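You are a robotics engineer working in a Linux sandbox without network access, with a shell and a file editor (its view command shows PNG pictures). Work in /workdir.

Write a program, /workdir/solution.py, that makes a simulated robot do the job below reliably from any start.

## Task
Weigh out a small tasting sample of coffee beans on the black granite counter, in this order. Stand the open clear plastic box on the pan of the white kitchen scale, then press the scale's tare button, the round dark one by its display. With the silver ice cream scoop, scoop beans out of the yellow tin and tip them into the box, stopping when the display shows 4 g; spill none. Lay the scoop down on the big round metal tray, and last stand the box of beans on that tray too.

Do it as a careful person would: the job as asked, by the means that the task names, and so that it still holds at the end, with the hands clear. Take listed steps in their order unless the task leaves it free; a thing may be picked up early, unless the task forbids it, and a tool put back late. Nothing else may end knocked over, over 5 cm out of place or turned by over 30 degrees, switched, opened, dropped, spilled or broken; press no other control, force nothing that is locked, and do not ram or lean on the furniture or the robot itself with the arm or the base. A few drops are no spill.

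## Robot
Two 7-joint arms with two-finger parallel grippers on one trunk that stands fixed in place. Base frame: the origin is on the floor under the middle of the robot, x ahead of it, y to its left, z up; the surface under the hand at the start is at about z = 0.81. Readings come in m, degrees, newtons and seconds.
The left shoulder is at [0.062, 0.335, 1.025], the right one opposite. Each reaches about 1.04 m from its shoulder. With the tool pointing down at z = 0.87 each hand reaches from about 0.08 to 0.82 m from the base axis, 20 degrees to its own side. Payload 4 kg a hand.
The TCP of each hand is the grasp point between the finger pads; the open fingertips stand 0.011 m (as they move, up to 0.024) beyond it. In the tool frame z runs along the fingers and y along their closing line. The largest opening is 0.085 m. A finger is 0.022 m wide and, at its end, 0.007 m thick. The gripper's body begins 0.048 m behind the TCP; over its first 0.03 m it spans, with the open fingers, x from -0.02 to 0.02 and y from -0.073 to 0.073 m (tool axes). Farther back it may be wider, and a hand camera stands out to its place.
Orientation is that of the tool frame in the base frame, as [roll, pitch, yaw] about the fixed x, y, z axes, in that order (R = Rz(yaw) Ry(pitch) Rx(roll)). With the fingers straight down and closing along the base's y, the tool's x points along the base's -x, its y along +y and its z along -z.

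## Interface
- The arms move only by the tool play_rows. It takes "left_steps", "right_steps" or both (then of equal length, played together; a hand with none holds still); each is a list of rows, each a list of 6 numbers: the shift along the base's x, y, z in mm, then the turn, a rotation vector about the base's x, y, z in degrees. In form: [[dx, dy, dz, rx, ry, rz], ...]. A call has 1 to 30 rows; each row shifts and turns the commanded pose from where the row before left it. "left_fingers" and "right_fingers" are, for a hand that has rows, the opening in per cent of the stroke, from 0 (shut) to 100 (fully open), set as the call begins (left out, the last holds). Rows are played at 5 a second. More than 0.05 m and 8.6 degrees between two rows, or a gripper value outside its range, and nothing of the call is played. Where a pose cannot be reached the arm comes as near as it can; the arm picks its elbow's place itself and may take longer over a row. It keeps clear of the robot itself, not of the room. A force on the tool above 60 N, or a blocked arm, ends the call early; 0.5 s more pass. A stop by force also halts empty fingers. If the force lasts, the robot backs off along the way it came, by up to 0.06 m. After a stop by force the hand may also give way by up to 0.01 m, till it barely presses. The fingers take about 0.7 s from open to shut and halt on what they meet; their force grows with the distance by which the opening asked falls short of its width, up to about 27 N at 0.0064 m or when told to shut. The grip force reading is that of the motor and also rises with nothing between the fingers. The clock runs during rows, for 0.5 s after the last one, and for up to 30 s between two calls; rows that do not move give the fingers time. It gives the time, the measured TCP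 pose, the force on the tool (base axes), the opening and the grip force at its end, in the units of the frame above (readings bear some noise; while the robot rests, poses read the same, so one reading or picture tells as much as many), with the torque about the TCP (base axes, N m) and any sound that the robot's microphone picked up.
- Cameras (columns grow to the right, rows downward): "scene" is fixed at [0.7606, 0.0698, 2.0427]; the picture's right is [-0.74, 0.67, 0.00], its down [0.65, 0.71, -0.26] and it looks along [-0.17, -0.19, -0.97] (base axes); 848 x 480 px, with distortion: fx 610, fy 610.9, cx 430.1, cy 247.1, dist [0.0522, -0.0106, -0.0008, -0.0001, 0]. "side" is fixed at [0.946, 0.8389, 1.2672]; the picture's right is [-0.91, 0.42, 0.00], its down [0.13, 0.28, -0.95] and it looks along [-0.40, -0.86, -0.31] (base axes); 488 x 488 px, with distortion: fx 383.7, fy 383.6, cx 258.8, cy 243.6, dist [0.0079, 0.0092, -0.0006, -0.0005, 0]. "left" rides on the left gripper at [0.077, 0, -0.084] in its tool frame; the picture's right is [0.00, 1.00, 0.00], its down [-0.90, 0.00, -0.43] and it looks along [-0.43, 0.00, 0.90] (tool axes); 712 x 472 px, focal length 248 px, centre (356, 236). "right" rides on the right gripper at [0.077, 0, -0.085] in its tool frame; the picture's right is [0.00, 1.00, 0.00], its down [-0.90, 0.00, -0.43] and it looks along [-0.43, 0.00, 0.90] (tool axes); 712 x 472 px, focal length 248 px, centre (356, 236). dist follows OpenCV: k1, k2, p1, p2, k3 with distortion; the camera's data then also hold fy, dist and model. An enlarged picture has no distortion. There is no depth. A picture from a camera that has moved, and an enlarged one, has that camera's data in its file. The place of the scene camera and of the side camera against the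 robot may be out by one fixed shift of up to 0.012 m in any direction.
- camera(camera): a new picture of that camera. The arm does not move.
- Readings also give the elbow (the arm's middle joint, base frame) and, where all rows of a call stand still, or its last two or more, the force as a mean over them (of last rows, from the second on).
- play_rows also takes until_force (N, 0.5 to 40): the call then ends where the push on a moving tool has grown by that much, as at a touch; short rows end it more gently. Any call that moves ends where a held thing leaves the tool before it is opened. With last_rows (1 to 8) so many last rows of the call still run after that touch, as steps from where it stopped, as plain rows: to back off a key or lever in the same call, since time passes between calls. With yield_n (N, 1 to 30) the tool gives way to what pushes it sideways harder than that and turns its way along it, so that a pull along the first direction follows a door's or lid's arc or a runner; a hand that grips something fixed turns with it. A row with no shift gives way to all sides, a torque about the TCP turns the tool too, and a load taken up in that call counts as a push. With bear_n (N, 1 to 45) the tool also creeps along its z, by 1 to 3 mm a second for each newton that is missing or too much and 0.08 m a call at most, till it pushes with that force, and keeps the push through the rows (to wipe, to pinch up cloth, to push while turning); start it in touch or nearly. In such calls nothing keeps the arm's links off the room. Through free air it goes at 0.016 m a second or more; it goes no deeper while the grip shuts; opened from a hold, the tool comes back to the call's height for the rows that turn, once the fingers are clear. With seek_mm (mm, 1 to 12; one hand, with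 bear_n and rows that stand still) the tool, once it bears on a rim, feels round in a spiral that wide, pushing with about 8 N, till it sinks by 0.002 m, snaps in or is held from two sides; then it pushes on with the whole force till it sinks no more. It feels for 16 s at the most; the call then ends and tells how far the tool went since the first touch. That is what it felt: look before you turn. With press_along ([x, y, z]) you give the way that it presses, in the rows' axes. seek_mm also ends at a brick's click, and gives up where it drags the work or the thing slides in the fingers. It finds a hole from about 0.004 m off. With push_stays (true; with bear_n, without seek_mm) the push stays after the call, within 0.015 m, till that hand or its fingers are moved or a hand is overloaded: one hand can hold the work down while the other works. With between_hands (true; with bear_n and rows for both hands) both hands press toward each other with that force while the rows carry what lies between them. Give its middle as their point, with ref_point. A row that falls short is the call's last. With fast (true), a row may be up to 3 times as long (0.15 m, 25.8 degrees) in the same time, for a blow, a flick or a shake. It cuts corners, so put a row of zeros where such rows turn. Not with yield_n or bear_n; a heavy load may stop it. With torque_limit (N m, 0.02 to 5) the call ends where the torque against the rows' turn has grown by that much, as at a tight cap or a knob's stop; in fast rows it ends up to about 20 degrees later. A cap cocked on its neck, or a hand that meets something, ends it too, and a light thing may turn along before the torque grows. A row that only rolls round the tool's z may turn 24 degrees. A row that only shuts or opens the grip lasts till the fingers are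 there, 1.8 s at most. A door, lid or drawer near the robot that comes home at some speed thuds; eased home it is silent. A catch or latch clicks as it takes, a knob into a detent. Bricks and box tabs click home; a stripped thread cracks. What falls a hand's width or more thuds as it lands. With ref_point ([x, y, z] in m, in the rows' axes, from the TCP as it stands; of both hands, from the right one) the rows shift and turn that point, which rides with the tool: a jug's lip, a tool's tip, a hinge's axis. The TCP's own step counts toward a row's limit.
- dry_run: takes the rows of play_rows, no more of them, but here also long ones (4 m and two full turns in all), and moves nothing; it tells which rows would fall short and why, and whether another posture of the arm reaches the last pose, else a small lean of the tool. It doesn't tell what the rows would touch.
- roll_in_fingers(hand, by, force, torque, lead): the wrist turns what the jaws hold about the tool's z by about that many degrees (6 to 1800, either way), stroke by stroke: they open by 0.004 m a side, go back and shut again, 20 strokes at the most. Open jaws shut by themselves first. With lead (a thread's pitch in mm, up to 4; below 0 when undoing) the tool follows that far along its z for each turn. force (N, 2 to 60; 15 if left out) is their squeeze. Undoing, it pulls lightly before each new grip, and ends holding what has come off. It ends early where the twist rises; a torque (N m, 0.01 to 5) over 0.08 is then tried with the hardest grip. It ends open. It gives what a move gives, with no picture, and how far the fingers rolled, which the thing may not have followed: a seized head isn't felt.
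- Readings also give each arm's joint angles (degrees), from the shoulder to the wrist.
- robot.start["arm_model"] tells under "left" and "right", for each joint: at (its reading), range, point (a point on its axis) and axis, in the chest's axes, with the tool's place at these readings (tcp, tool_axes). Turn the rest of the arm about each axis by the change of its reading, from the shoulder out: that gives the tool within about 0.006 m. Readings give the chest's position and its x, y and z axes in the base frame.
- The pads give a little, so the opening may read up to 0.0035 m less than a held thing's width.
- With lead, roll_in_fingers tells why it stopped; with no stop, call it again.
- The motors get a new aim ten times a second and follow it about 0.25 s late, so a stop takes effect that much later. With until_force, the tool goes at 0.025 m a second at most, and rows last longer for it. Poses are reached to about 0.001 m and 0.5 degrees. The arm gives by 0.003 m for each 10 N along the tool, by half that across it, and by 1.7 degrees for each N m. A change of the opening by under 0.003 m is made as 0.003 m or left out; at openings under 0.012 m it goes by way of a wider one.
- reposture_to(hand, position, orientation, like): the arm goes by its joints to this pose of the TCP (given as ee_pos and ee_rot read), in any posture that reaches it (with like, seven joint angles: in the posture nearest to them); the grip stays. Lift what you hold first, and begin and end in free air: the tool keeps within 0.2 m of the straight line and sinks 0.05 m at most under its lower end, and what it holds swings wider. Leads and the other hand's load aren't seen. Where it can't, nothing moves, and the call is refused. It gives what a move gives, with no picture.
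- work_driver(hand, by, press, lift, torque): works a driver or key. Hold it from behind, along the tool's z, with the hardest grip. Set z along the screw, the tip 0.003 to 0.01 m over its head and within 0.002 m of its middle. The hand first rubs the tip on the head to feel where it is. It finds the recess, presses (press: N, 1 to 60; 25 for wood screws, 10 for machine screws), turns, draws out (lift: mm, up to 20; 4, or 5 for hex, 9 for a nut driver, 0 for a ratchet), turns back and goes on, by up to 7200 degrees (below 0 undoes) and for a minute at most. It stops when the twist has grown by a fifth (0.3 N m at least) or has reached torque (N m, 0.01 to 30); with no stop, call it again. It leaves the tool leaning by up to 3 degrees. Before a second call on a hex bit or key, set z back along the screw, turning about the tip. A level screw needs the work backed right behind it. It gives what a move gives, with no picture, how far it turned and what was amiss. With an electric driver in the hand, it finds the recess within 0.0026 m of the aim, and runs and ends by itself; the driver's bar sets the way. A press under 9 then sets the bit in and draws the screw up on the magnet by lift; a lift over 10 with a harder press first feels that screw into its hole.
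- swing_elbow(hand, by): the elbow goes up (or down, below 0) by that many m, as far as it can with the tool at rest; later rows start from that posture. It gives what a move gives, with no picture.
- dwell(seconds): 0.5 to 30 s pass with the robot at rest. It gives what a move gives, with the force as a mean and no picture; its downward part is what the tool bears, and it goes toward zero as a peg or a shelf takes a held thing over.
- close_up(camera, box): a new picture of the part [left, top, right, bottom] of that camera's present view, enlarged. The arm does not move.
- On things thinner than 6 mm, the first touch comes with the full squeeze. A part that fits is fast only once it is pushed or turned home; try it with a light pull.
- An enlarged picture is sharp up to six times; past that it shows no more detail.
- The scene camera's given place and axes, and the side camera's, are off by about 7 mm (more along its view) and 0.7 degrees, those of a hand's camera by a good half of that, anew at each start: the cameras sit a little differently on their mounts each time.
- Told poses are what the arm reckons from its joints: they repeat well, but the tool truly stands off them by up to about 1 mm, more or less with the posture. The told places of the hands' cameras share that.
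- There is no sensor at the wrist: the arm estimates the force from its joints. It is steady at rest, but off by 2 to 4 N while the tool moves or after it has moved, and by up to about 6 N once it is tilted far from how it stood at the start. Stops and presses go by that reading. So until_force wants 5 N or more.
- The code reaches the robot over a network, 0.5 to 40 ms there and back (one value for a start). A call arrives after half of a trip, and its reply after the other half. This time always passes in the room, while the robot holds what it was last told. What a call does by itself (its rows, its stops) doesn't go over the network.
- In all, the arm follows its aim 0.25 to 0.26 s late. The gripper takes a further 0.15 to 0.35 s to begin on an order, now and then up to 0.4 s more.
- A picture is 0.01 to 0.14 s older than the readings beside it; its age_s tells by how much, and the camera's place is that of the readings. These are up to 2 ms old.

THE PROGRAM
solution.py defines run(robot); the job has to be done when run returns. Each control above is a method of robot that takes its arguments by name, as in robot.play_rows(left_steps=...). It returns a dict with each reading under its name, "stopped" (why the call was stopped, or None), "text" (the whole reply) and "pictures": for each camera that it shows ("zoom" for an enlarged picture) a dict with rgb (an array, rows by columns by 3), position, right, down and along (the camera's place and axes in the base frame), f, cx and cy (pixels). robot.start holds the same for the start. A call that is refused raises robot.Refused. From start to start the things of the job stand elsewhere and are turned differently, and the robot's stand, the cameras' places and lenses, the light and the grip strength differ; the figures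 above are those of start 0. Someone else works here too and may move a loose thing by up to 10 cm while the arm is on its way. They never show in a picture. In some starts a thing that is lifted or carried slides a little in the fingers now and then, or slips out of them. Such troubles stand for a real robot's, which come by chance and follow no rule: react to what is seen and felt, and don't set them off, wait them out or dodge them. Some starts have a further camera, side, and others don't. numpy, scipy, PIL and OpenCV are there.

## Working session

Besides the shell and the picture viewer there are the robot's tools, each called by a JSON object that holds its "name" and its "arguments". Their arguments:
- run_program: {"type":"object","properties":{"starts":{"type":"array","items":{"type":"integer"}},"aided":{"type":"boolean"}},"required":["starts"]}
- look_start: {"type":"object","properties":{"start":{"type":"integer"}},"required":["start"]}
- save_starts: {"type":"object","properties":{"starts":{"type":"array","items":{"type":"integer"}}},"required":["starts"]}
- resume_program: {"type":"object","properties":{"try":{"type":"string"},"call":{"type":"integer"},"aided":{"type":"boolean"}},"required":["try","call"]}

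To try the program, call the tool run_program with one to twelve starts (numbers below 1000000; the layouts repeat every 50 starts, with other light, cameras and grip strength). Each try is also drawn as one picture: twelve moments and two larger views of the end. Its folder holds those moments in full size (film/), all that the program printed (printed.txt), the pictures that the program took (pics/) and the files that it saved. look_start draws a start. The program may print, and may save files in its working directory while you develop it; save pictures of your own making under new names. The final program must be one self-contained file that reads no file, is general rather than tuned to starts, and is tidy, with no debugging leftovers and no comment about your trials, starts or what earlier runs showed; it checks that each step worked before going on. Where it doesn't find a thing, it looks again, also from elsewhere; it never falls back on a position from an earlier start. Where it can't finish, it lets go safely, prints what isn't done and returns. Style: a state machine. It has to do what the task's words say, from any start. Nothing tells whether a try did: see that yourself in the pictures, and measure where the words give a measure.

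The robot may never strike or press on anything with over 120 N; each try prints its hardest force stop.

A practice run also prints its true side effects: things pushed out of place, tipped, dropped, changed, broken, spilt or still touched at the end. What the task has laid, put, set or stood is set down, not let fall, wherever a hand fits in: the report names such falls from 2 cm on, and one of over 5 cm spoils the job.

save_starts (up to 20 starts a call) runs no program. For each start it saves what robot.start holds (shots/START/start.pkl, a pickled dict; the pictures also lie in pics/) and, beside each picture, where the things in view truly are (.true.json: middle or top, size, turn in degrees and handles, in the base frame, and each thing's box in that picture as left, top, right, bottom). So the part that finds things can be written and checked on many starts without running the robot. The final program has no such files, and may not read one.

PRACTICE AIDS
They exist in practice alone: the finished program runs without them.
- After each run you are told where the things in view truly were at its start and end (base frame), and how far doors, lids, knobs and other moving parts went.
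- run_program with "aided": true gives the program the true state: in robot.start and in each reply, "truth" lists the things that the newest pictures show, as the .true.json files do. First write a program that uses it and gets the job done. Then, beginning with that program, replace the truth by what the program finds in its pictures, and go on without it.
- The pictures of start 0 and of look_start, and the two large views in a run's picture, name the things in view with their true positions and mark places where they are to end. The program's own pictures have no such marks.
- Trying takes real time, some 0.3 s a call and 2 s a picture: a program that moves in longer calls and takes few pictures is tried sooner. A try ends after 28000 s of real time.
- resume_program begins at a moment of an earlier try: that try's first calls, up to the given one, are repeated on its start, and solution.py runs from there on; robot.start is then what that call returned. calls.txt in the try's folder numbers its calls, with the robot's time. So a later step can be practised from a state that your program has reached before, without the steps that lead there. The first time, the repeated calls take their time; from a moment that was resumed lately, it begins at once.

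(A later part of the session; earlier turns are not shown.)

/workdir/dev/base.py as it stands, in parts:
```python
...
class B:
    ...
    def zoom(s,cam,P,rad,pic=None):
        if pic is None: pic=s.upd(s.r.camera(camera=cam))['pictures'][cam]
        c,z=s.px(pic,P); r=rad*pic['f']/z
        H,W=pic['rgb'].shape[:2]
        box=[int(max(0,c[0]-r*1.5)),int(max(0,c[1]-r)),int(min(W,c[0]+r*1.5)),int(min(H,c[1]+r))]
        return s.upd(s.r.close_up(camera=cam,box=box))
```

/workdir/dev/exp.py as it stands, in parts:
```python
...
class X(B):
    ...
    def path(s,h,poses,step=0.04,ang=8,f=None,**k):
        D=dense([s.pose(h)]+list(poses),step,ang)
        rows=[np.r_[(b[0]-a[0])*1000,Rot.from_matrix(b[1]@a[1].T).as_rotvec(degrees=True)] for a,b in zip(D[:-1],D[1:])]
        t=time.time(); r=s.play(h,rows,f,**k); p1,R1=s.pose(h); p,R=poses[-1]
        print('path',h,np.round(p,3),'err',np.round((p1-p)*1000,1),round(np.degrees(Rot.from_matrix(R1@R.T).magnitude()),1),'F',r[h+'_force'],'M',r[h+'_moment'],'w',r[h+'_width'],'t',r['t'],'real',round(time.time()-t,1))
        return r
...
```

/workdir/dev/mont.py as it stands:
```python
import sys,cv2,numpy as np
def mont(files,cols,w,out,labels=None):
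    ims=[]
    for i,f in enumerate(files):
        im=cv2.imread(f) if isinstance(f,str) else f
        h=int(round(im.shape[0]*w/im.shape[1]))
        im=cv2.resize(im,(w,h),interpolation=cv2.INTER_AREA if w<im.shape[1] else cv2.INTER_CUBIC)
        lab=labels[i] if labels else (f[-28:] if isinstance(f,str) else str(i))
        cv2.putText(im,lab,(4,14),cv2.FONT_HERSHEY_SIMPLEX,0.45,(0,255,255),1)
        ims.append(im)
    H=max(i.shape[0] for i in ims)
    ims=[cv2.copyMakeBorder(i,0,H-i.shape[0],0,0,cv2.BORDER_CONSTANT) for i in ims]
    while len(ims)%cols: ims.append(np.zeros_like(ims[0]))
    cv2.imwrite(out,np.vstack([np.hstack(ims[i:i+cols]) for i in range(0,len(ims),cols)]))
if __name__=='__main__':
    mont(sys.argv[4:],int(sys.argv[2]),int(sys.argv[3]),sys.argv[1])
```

View /tmp/m1.png

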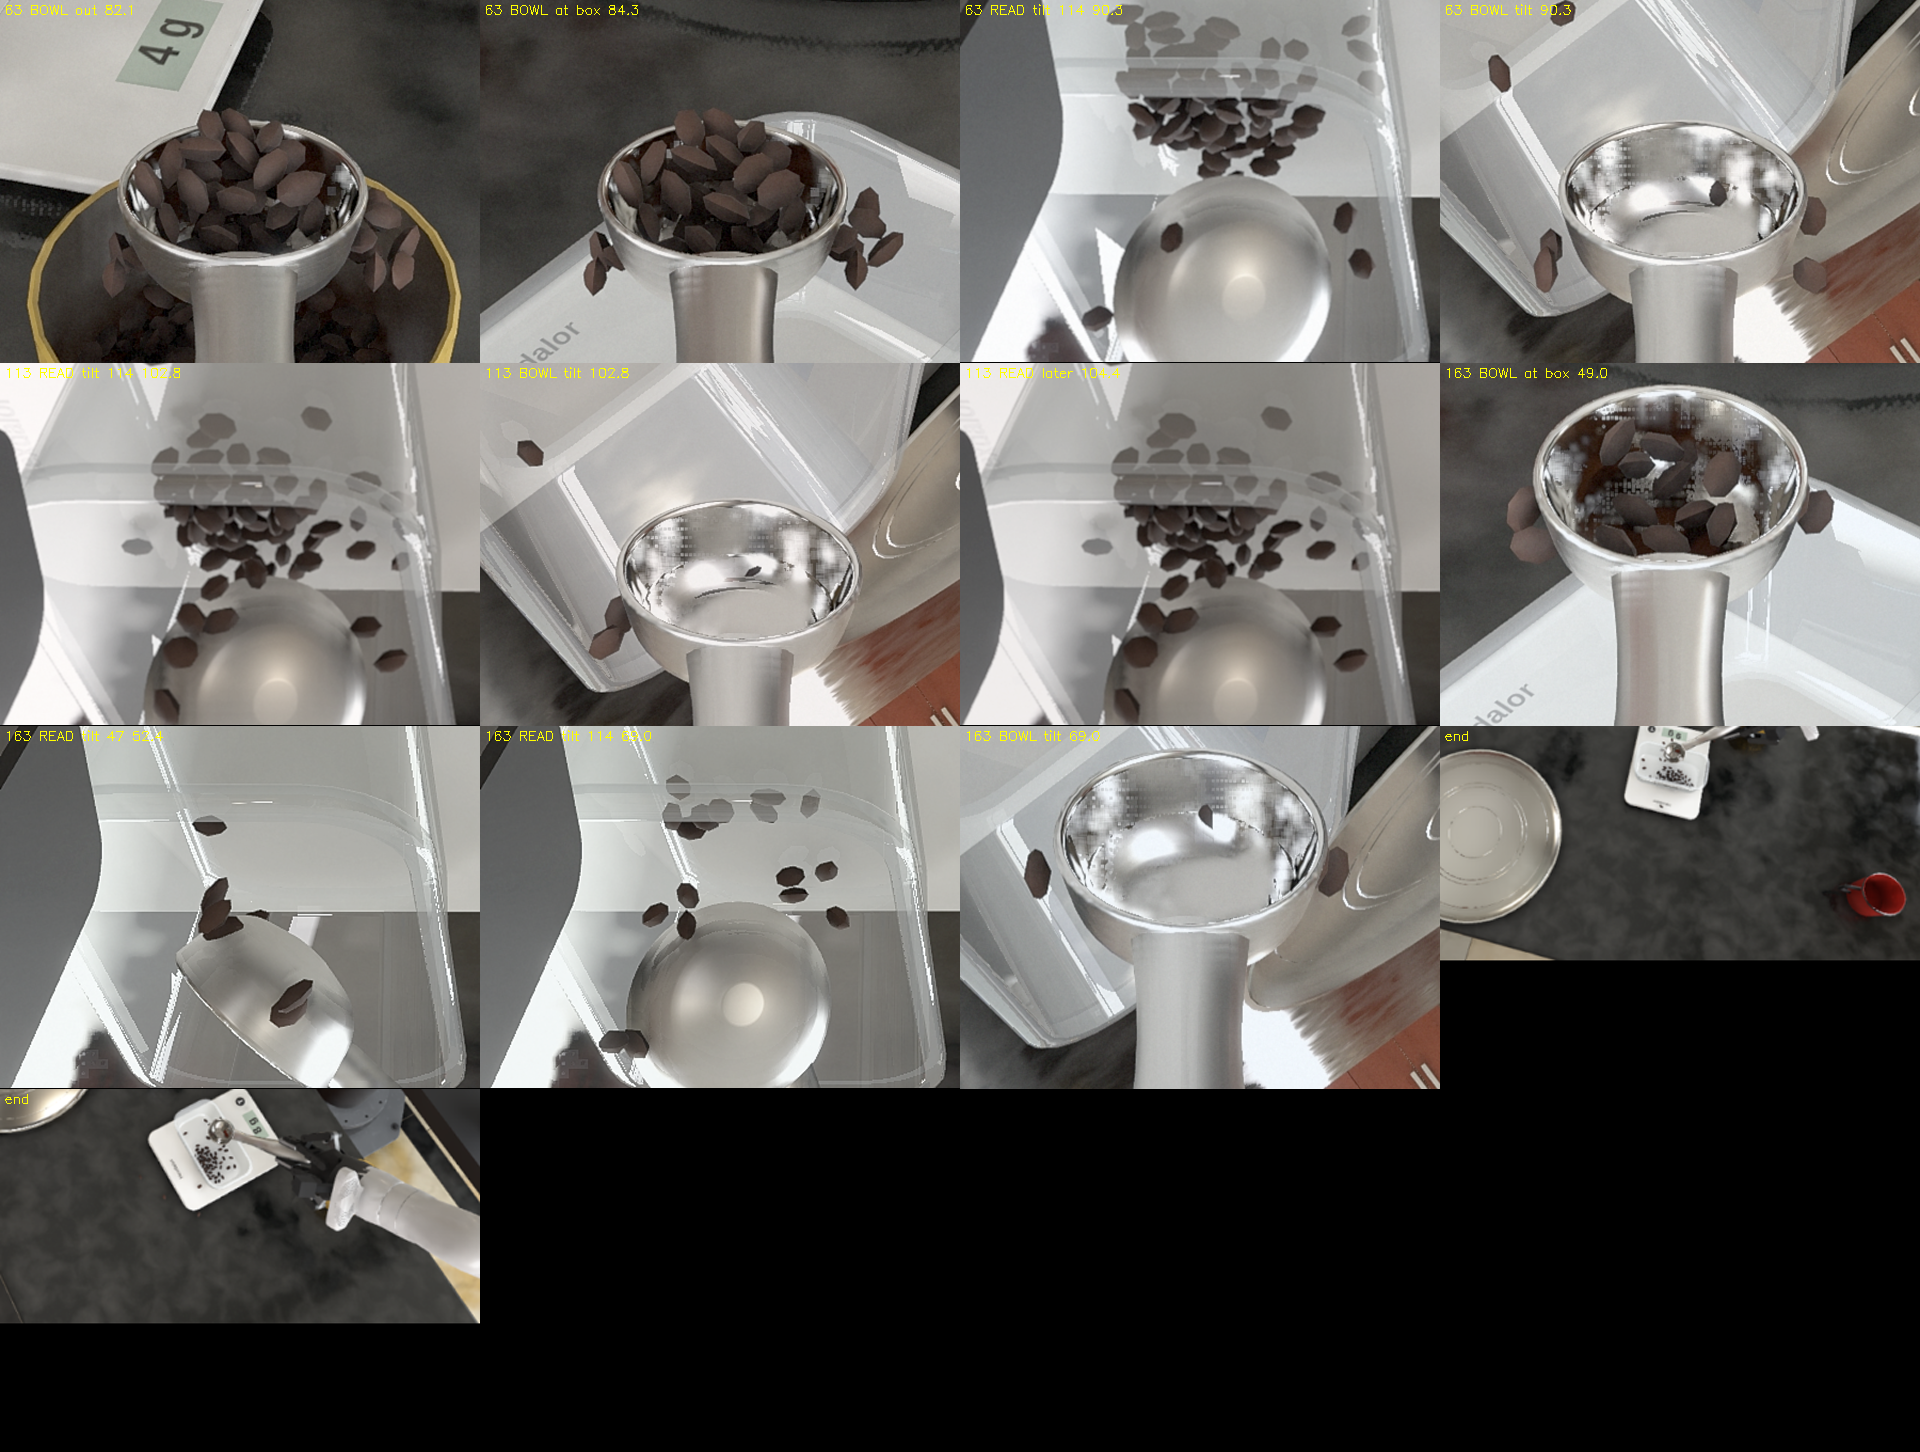

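```bash
cd /workdir; python3 - <<'E'
import glob,cv2,numpy as np,sys
sys.path.insert(0,'dev')
from mont import mont
def Z(s):
    d=f'runs/012_start{s}'; tags=[l.strip() for l in open(d+'/printed.txt') if l.startswith(('READ','BOWL'))]
    return list(zip(sorted(glob.glob(d+'/pics/*zoom.png'))[-len(tags):],tags))
g=lambda f:(255*(cv2.imread(f)/255.)**0.55).astype(np.uint8)
ims=[];labs=[]
for s,idx in ((113,(1,2,3,5,7,8,9,11,13,14,15,17)),):
    z=Z(s)
    for i in idx:
        im=g(z[i][0])[60:472,60:650]
        ims.append(im); labs.append(f'{s} '+z[i][1])
mont(ims,4,480,'/tmp/m1.png',labs)
a=cv2.imread('/tmp/m1.png')
f=[g(sorted(glob.glob(f'runs/012_start{s}/film/*'))[-1]) for s in (63,113)]
cv2.imwrite('/tmp/m1.png',np.vstack([a,np.hstack([cv2.resize(x,(960,543)) for x in f])]))
E
```

```text
(no output)
```

View /tmp/m1.png

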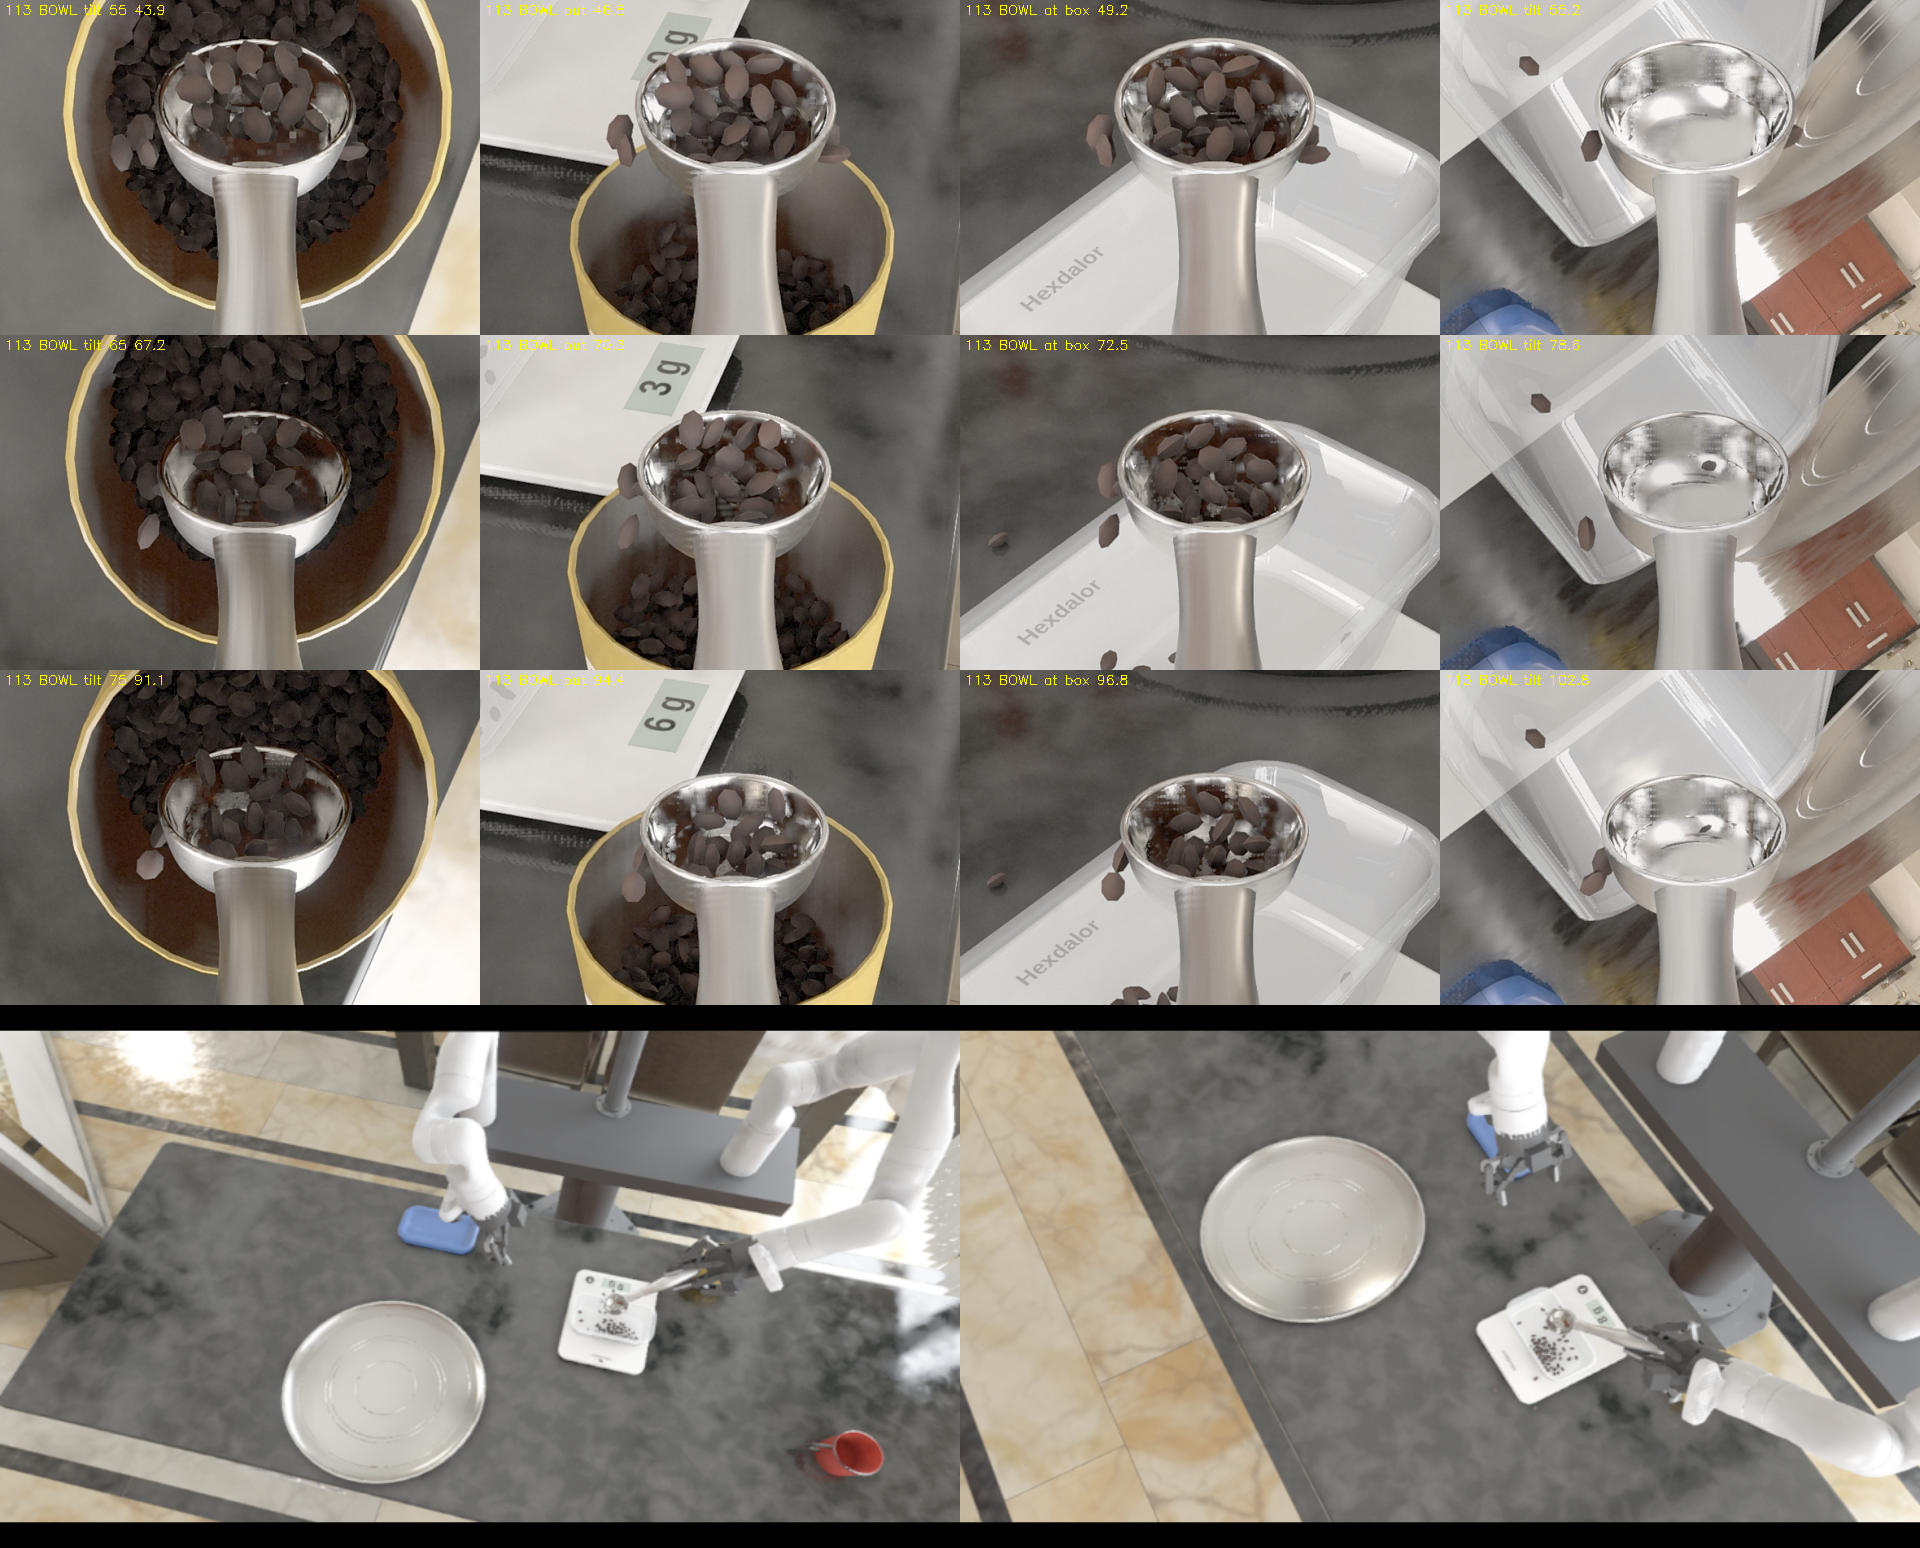

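```bash
cd /workdir; ls; ls runs; wc -l dev/*.py; cat dev/base.py dev/kin.py dev/exp.py
```

```text
dev
pics
runs
shots
solution.py
start0
003_start19
004_start0
005_start27
006_start8
007_start20
008_start13
009_start13
010_start0
010_start1
010_start2
010_start3
010_start4
010_start5
011_start13
012_start113
012_start13
012_start163
012_start63
   46 dev/base.py
   90 dev/exp.py
   24 dev/kin.py
   16 dev/mont.py
   27 dev/pic.py
   11 dev/summ.py
   10 dev/zooms.py
  224 total
import numpy as np, pickle, os, time
from scipy.spatial.transform import Rotation as Rot
def R_of(rpy): return Rot.from_euler('xyz',rpy,degrees=True).as_matrix()
def unit(v): v=np.array(v,float); return v/np.linalg.norm(v)
def tool(z,xhint):
    z=unit(z); x=np.array(xhint,float); x=unit(x-z*(x@z)); return np.c_[x,np.cross(z,x),z]
def Rv(v): return Rot.from_rotvec(np.radians(v)).as_matrix()
CAM=np.array([0.077,0,-0.0845]); CAMZ=unit([-0.43,0,0.9026])
class B:
    def __init__(s,robot):
        s.r=robot; s.s=dict(robot.start); s.truth={}; s.upd(robot.start)
    def upd(s,r):
        s.s.update(r)
        for t in r.get('truth',[]) or []: s.truth[t['name']]=t
        return r
    def pose(s,h): return np.array(s.s[h+'_ee_pos']),R_of(s.s[h+'_ee_rot'])
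    def rows(s,p0,R0,p,R,step=0.04,ang=8):
        w=Rot.from_matrix(R@R0.T).as_rotvec(degrees=True); d=np.array(p)-p0
        n=max(1,int(np.ceil(max(np.linalg.norm(d)/step,np.linalg.norm(w)/ang))))
        return [list(np.r_[d*1000,w]/n)]*n
    def play(s,h,rows,f=None,**k):
        for i in range(0,len(rows),30):
            a={h+'_steps':[[float(x) for x in r] for r in rows[i:i+30]]}
            if f is not None: a[h+'_fingers']=f
            r=s.upd(s.r.play_rows(**a,**k))
            if r['stopped']: print('stopped',r['stopped']); break
        return r
    def move(s,h,p,R=None,f=None,step=0.04,ang=8,**k):
        p0,R0=s.pose(h)
        if R is None: R=R0
        r=s.play(h,s.rows(p0,R0,p,R,step,ang),f,**k)
        p1,R1=s.pose(h)
        print('move',h,np.round(p,3),'err',np.round((p1-p)*1000,1),round(np.degrees(Rot.from_matrix(R1@R.T).magnitude()),1),'F',r[h+'_force'],'q',r[h+'_joint angles'])
        return r
    def look(s,h,target,view,dist,xhint):
        v=unit(view); Rc=tool(v,xhint); Rt=tool(CAMZ,[1,0,0]); R=Rc@Rt.T
        return s.move(h,np.array(target)-v*dist-R@CAM,R)
    def px(s,pic,P):
        d=np.array(P)-pic['position']; z=d@pic['along']
        return np.array([pic['cx']+pic['f']*(d@pic['right'])/z,pic['cy']+pic['f']*(d@pic['down'])/z]),z
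    def zoom(s,cam,P,rad,pic=None):
        if pic is None: pic=s.upd(s.r.camera(camera=cam))['pictures'][cam]
        c,z=s.px(pic,P); r=rad*pic['f']/z
        H,W=pic['rgb'].shape[:2]
        box=[int(max(0,c[0]-r*1.5)),int(max(0,c[1]-r)),int(min(W,c[0]+r*1.5)),int(min(H,c[1]+r))]
        return s.upd(s.r.close_up(camera=cam,box=box))
import numpy as np
from scipy.spatial.transform import Rotation as Rot
def skew(a): return np.array([[0,-a[2],a[1]],[a[2],0,-a[0]],[-a[1],a[0],0.]])
class Kin:
    def __init__(s,start,hand):
        m=start['arm_model'][hand]; c=np.array(start['chest position'])
        s.at=np.radians(m['at']); s.lo,s.hi=np.radians(m['range']).T
        s.pt=np.array(m['point'])+c; s.ax=np.array(m['axis']); s.ax/=np.linalg.norm(s.ax,axis=1)[:,None]
        s.tcp=np.array(m['tcp'])+c; s.R0=Rot.from_matrix(np.array(m['tool_axes']).T).as_matrix()
        s.K=[skew(a) for a in s.ax]
    def fk(s,q):
        q=np.atleast_2d(q); n=len(q); R=np.tile(np.eye(3),(n,1,1)); t=np.zeros((n,3)); pts=[];axs=[]
        for j in range(7):
            d=(q[:,j]-s.at[j])[:,None,None]; K=s.K[j]
            p=R@s.pt[j]+t; pts.append(p); axs.append(R@s.ax[j])
            R=R@(np.eye(3)+np.sin(d)*K+(1-np.cos(d))*(K@K)); t=p-R@s.pt[j]
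        return R@s.tcp+t,R@s.R0,np.stack(pts,1),np.stack(axs,1)
    def step(s,q,P,Rt,damp=0.02):
        p,R,pts,axs=s.fk(q)
        e=np.concatenate([P-p,0.3*Rot.from_matrix(Rt@R.transpose(0,2,1)).as_rotvec()],1)
        J=np.concatenate([np.cross(axs,p[:,None]-pts),0.3*axs],2).transpose(0,2,1)
        dq=(J.transpose(0,2,1)@np.linalg.solve(J@J.transpose(0,2,1)+damp**2*np.eye(6),e[...,None]))[...,0]
        dq*=np.minimum(1,0.5/(np.abs(dq).max(1)+1e-9))[:,None]
        return np.clip(q+dq,s.lo,s.hi),np.linalg.norm(e,axis=1)
import sys; sys.path.insert(0,'/workdir/dev')
from base import *
from kin import *
np.set_printoptions(suppress=True,precision=4,linewidth=150)
Z=0.81
def rz(d): return Rv([0,0,d])
def ry(d): return Rv([0,d,0])
def rx(d): return Rv([d,0,0])
def dense(poses,step=0.04,ang=10):
    out=[poses[0]]
    for (p0,R0),(p1,R1) in zip(poses[:-1],poses[1:]):
        w=Rot.from_matrix(R1@R0.T).as_rotvec(degrees=True); d=np.array(p1)-p0
        n=max(1,int(np.ceil(max(np.linalg.norm(d)/step,np.linalg.norm(w)/ang))))
        out+=[(p0+d*t,Rv(w*t)@R0) for t in np.arange(1,n+1)/n]
    return out
class X(B):
    def __init__(s,robot):
        B.__init__(s,robot)
        st=robot.start if 'arm_model' in robot.start else dict(robot.start,arm_model=pickle.load(open('/workdir/shots/0/start.pkl','rb'))['arm_model'])
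        s.k={h:Kin(st,h) for h in ('left','right')}
    def best(s,h,poses):
        k=s.k[h]; rng=np.random.default_rng(0); q=rng.uniform(k.lo,k.hi,(200,7))*0.8
        D=dense(poses)
        for i in range(40): q,e=k.step(q,D[0][0],D[0][1])
        q0=q.copy(); sc=np.where(e<0.002,1e3,-1e3)
        for p,R in D:
            for i in range(4): q,e=k.step(q,p,R)
            m=np.degrees(np.minimum(q-k.lo,k.hi-q)).min(1); el=k.fk(q)[2][:,3,2]
            sc=np.minimum(sc,np.minimum(m,(el-1.1)*200)-1e4*np.maximum(0,e-0.002))
        cur=np.radians(s.s[h+'_joint angles'])
        i=np.argmax(np.minimum(sc,25)-2*np.abs(q0-cur).max(1))
        return sc[i],np.degrees(q0[i])
    def goto(s,h,poses):
        sc,q=s.best(h,poses); p,R=poses[0]
        r=s.upd(s.r.reposture_to(hand=h,position=[float(x) for x in p],orientation=[float(x) for x in Rot.from_matrix(R).as_euler('xyz',degrees=True)],like=[float(x) for x in q]))
        print('goto',h,round(sc,1),q.round(),r[h+'_joint angles'],r['t'],r['stopped'],np.array(r[h+'_ee_pos'])-p)
    def path(s,h,poses,step=0.04,ang=8,f=None,**k):
        D=dense([s.pose(h)]+list(poses),step,ang)
        rows=[np.r_[(b[0]-a[0])*1000,Rot.from_matrix(b[1]@a[1].T).as_rotvec(degrees=True)] for a,b in zip(D[:-1],D[1:])]
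        t=time.time(); r=s.play(h,rows,f,**k); p1,R1=s.pose(h); p,R=poses[-1]
        print('path',h,np.round(p,3),'err',np.round((p1-p)*1000,1),round(np.degrees(Rot.from_matrix(R1@R.T).magnitude()),1),'F',r[h+'_force'],'M',r[h+'_moment'],'w',r[h+'_width'],'t',r['t'],'real',round(time.time()-t,1))
        return r
    def fingers(s,h,f):
        r=s.play(h,[[0]*6]*5,f); print('fingers',h,r[h+'_width'],r[h+'_gripper_force']); return r
    def tell(s,*names):
        for n in names: print('  truth',{k:v for k,v in s.truth[n].items() if k not in('box',)})
def up(pose,d): return (pose[0]+[0,0,d],pose[1])
def scoop_points():
    t=np.linspace(0,2*np.pi,24,endpoint=False); P=[]
    for r,w in ((0.012,0),(0.018,0.004),(0.0218,0.010),(0.0235,0.016),(0.0243,0.021)):
        P.append(np.c_[0.072+r*np.cos(t),r*np.sin(t),w+0*t])
    U=np.arange(-0.095,0.05,0.003)
    for u,r,w in zip(U,np.interp(U,[-0.095,-0.085,-0.03,0,0.02,0.05],[0.006,0.0125,0.013,0.0095,0.008,0.0095]),np.interp(U,[-0.09,-0.03,0.05],[0.012,0.015,0.015])):
        P.append(np.c_[u+0*t,r*np.cos(t),w+r*np.sin(t)])
    return np.vstack(P)
SP=scoop_points(); LIP=np.array([0.0963,0,0.021]); BOWL=np.array([0.072,0,0.021])
def tin_clear(x,z,th):
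    P=(SP-LIP)@ry(th).T+[x,0,z]; r=np.hypot(P[:,0],P[:,1])
    return np.where(P[:,2]>0.085,np.hypot(np.maximum(0,0.0435-r)+np.maximum(0,r-0.046),P[:,2]-0.085),0.0435-r).min(),P[:,2].min()
def least_pitch(x,z,c):
    for th in np.arange(95,-15,-1.):
        if th<70 and tin_clear(x,z,th-1)[0]<c: return th
    return -15
AL=60
RG=tool([np.sin(np.radians(AL)),0,-np.cos(np.radians(AL))],[0,0,1]); PG=np.array([-0.055,0,0.020])
def lip_pose(c,head,x,z,th,roll=0,ref=LIP):
    Rs=rz(head)@ry(th)@rx(roll); L=np.array([c[0],c[1],Z])+rz(head)@[x,0,z]
    return (L+Rs@(PG-ref),Rs@RG)
def dig_path(c,head,depth=0.015,entry=72,x1=0.036,c0=0.004):
    W=[(0.008,0.11,entry),(0.008,0.045,entry),(0.008,depth,entry)]
    for x in (0.018,0.028,x1): W.append((x,depth,least_pitch(x,depth,c0)+(3 if x<0.02 else 0)))
    for z in np.arange(depth+0.01,0.115,0.01): W.append((x1,z,least_pitch(x1,z,c0)))
    W.append((x1,0.135,-3))
    return [lip_pose(c,head,*w) for w in W]
def sim(b,h,poses,q=None):
    k=b.k[h]; q=np.radians([b.s[h+'_joint angles']]) if q is None else q
    p,R,_,_=k.fk(q); sc=1e3
    for p,R in dense([(p[0],R[0])]+list(poses),0.03,8)[1:]:
        for i in range(3): q,e=k.step(q,p,R)
        sc=min(sc,np.degrees(np.minimum(q-k.lo,k.hi-q)).min()-1e3*max(0,e[0]-0.003))
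    return round(float(sc),1),np.degrees(q[0]).round()
def pour_pose(c,head,s,sgn,h=0.095):
    ph=125*s; th=45*min(1,s*1.3)
    return lip_pose(c,head,0,h-0.012*min(1,2*s),th,sgn*ph,BOWL)
def tilt_of(s): return np.degrees(np.arccos(np.cos(np.radians(125*s))*np.cos(np.radians(45*min(1,s*1.3)))))
def dig2(c,head,depth,x1,entry=70,c0=0.004,top=0.05):
    W=[(0.008,0.11,entry),(0.008,0.045,entry),(0.008,depth,entry)]
    for x in np.linspace(0.008,x1,4)[1:]: W.append((x,depth,least_pitch(x,depth,c0)+(3 if x<0.02 else 0)))
    for z in np.arange(depth+0.01,top,0.01): W.append((x1,z,least_pitch(x1,z,c0)))
    return [lip_pose(c,head,*w) for w in W]
```

```bash
cd /workdir; cat solution.py; cat dev/pic.py dev/mont.py dev/zooms.py dev/summ.py; ls shots/0 shots/0/pics
```

```text
import sys; sys.path.insert(0,'/workdir/dev')
from exp import *
def run(robot):
    V=int(os.getcwd().split('start')[-1])//50
    b=X(robot); T=b.truth
    def cen(n): return np.array(T[n]['centre'])
    pan=np.array(T['kitchen scale pan']['top']); btn=np.array(T['kitchen scale tare button']['handles'][0])
    def bg(c,yaw,z,s):
        R=rz(yaw); return (np.array([c[0],c[1],z+0.061-0.008])+R@[0,0.042,0],R@rx(-7)@tool([0,0,-1],[s,0,0]))
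    t=(btn+[0,0,0.024],tool([0,0,-1],[0,-1,0])); view=(np.array([0.56,-0.13,0.98]),tool([0.0,0.35,-1],[0,-1,0]))
    b.path('left',[(np.array([0.52,0.38,1.1]),tool([0,0,-1],[-0.2,-1,0]))],step=0.12,ang=20,fast=True)
    C=[]
    for dy in (0,180):
        for y2 in (90,-90):
            for s in (1,-1):
                g=bg(cen('food box'),T['food box']['yaw']+dy,Z,s); d=bg(pan,y2,0.828,s)
                C.append((sim(b,'right',[up(g,0.12),g,up(g,0.06),up(d,0.04),d,up(d,0.1),up(t,0.13),t,view])[0],dy,y2,s))
    print(C); _,dy,y2,s=max(C); d=bg(pan,y2,0.828,s)
    for k in range(3):
        g=bg(cen('food box'),T['food box']['yaw']+dy,Z,s); c0=cen('food box')
        b.path('right',[up(g,0.06)],f=40,step=0.1,ang=20,fast=True)
        if np.linalg.norm(cen('food box')-c0)<0.003: break
    b.path('right',[g]); b.play('right',[[0]*6],0)
    b.path('right',[up(g,0.06),up(d,0.04),up(d,0.005),d])
    b.play('right',[[0]*6],40); b.path('right',[up(d,0.08),up(t,0.13)])
    b.path('right',[up(t,0.002)],f=0)
    b.path('right',[up(t,-0.008)],step=0.002,until_force=8)
    b.path('right',[up(t,0.1),view]); b.play('right',[[0]*6],100)
    pic=robot.camera(camera='right')['pictures']['right']
    def read(tag): print('READ',tag,b.s['t']); b.zoom('right',pan+[-0.035,0,0.01],0.075,pic)
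    def bowl(tag):
        print('BOWL',tag,b.s['t']); b.upd(robot.close_up(camera='left',box=[266,95,446,215]))
    read('tare')
    for k in range(3):
        sp=cen('ice cream scoop'); Rs=rz(T['ice cream scoop']['yaw']); g=(np.array([sp[0],sp[1],Z])+Rs@PG,Rs@RG)
        b.path('left',[up(g,0.14)],f=60,step=0.1,ang=20,fast=True)
        if np.linalg.norm(cen('ice cream scoop')-sp)<0.003: break
    b.path('left',[up(g,0.02),g]); b.play('left',[[0]*6],0); b.path('left',[up(g,0.15)],f=0); b.tell('ice cream scoop')
    C=[]
    for h in (-90,-75,-60):
        for h2 in (-90,-70,-50,-30):
            for sg in (1,-1):
                D=dig2(cen('coffee bean tin'),h,0.02,0.035)
                C.append((sim(b,'left',[D[0],D[-1],lip_pose(cen('coffee bean tin'),h,0.024,0.15,0)]+[pour_pose(pan,h2,s,sg) for s in (0,0.5,1)])[0],h,h2,sg))
    print(sorted(C)[-4:]); _,h,h2,sg=max(C)
    def L(x,z,th,ro=0): return lip_pose(cen('coffee bean tin'),h,x,z,th,ro)
    def shake(n,v):
        v=np.array(v,float); b.play('left',[np.r_[v,0,0,0],np.r_[-v,0,0,0]]*n)
    def dig(depth,x1):
        D=dig2(cen('coffee bean tin'),h,depth,x1)
        b.path('left',[D[0]],step=0.1,ang=15,fast=True); b.path('left',D[1:2]); b.path('left',D[2:],step=0.012,ang=5)
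    def out():
        b.path('left',[L(0.027,0.075,28),L(0.025,0.10,8),L(0.024,0.125,0)],step=0.015,ang=6); bowl('out')
    def pour(S):
        b.path('left',[L(0.024,0.15,0),pour_pose(pan,h2,0,sg,0.13)]); bowl('at box')
        for s in S:
            b.path('left',[pour_pose(pan,h2,s,sg)],ang=6); b.upd(robot.dwell(seconds=0.5)); read('tilt %.0f'%tilt_of(s)); bowl('tilt')
        b.upd(robot.dwell(seconds=1)); read('later')
        b.path('left',[pour_pose(pan,h2,0.3,sg,0.14)],step=0.1,ang=15,fast=True)
    if V==0:
        dig(0.02,0.035); b.path('left',[L(0.027,0.06,39)],step=0.012); bowl('in'); b.upd(robot.dwell(seconds=1.5)); bowl('wait')
        shake(3,[0,0,6]); bowl('shaken'); out(); pour([0.3,0.36,0.42,0.48,0.54,0.6,0.7,0.85,1])
    if V==1:
        for dp in (0.031,0.027,0.023):
            dig(dp,0.03); out(); pour([1])
    if V==2:
        for th in (55,65,75):
            dig(0.02,0.03); b.path('left',[L(0.02,0.06,th)],step=0.012,ang=5); b.upd(robot.dwell(seconds=0.5)); bowl('tilt %d'%th); out(); pour([1])
    if V==3:
        dig(0.022,0.025); b.path('left',[L(0.022,0.06,48)],step=0.012); bowl('in')
        shake(3,rz(h)@[0,8,0]); bowl('shaken side'); shake(3,rz(h)@[8,0,0]); bowl('shaken along'); out(); pour([0.35,0.45,0.5,0.55,0.6,0.65,0.7,0.8,1])
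    b.tell('coffee bean tin','food box','ice cream scoop')
import json,cv2,numpy as np
def load(path):
    path=path[:-4] if path.endswith('.png') else path
    d=json.load(open(path+'.json'))
    for k in ('position','right','down','along','dist'):
        if k in d: d[k]=np.array(d[k],float)
    d['rgb']=cv2.imread(path+'.png')[:,:,::-1].copy()
    return d
def proj(pic,P):
    d=np.asarray(P,float)-pic['position']; z=d@pic['along']
    x=(d@pic['right'])/z; y=(d@pic['down'])/z
    if 'dist' in pic:
        k1,k2,p1,p2,k3=pic['dist']; r2=x*x+y*y; g=1+k1*r2+k2*r2**2+k3*r2**3
        x,y=x*g+2*p1*x*y+p2*(r2+2*x*x), y*g+p1*(r2+2*y*y)+2*p2*x*y
    return np.stack([pic['cx']+pic['f']*x,pic['cy']+pic.get('fy',pic['f'])*y],-1)
def ortho(pic,c,z,half,res,yaw=0):
    hx,hy=half if np.ndim(half) else (half,half)
    u,v=np.meshgrid(np.arange(-hx,hx,res),np.arange(hy,-hy,-res))
    ca,sa=np.cos(np.radians(yaw)),np.sin(np.radians(yaw))
    P=np.stack([c[0]+ca*u-sa*v,c[1]+sa*u+ca*v,np.full_like(u,z)],-1)
    m=proj(pic,P).astype(np.float32)
    return cv2.remap(pic['rgb'],m[...,0],m[...,1],cv2.INTER_LINEAR)
def ray(pic,uv):
    d=pic['along']+pic['right']*(uv[0]-pic['cx'])/pic['f']+pic['down']*(uv[1]-pic['cy'])/pic['f']
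    return d/np.linalg.norm(d)
def onplane(pic,uv,z):
    d=ray(pic,uv); return pic['position']+d*(z-pic['position'][2])/d[2]
import sys,cv2,numpy as np
def mont(files,cols,w,out,labels=None):
    ims=[]
    for i,f in enumerate(files):
        im=cv2.imread(f) if isinstance(f,str) else f
        h=int(round(im.shape[0]*w/im.shape[1]))
        im=cv2.resize(im,(w,h),interpolation=cv2.INTER_AREA if w<im.shape[1] else cv2.INTER_CUBIC)
        lab=labels[i] if labels else (f[-28:] if isinstance(f,str) else str(i))
        cv2.putText(im,lab,(4,14),cv2.FONT_HERSHEY_SIMPLEX,0.45,(0,255,255),1)
        ims.append(im)
    H=max(i.shape[0] for i in ims)
    ims=[cv2.copyMakeBorder(i,0,H-i.shape[0],0,0,cv2.BORDER_CONSTANT) for i in ims]
    while len(ims)%cols: ims.append(np.zeros_like(ims[0]))
    cv2.imwrite(out,np.vstack([np.hstack(ims[i:i+cols]) for i in range(0,len(ims),cols)]))
if __name__=='__main__':
    mont(sys.argv[4:],int(sys.argv[2]),int(sys.argv[3]),sys.argv[1])
import sys,glob,re,cv2,numpy as np
sys.path.insert(0,'/workdir/dev')
from mont import mont
ims=[];labs=[]
for d in sys.argv[3:]:
    tags=[l.strip() for l in open(d+'/printed.txt') if l.startswith(('READ','BOWL'))]
    fs=sorted(glob.glob(d+'/pics/*zoom.png'))
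    for f,t in zip(fs[-len(tags):],tags):
        ims.append((255*(cv2.imread(f)/255.)**0.7).astype(np.uint8)); labs.append(d.split('start')[-1]+' '+t)
mont(ims,int(sys.argv[1]),int(sys.argv[2]),'/tmp/m1.png',labs)
import json,pickle,glob,sys,numpy as np
for s in range(30):
    try: st=pickle.load(open(f'shots/{s}/start.pkl','rb'))
    except: continue
    T={}
    for f in glob.glob(f'shots/{s}/pics/*.true.json'):
        for t in json.load(open(f))['things']: T[t['name']]=t
    print('==',s,st['left_ee_pos'],st['right_ee_pos'],st['chest position'],list(st['pictures']), st['pictures']['scene']['position'],st['pictures']['scene']['rgb'].shape,st['pictures']['scene']['f'],st['pictures']['left']['f'],st['pictures']['left']['rgb'].shape)
    for n in sorted(T):
        t=T[n]
        print('   ',n,t.get('centre',t.get('top')),t.get('size'),t.get('yaw'),t.get('handles',''))
shots/0:
pics
start.pkl

shots/0/pics:
000_left.json
000_left.png
000_left.true.json
000_right.json
000_right.png
000_right.true.json
000_scene.json
000_scene.png
000_scene.true.json
000_side.json
000_side.png
000_side.true.json
```

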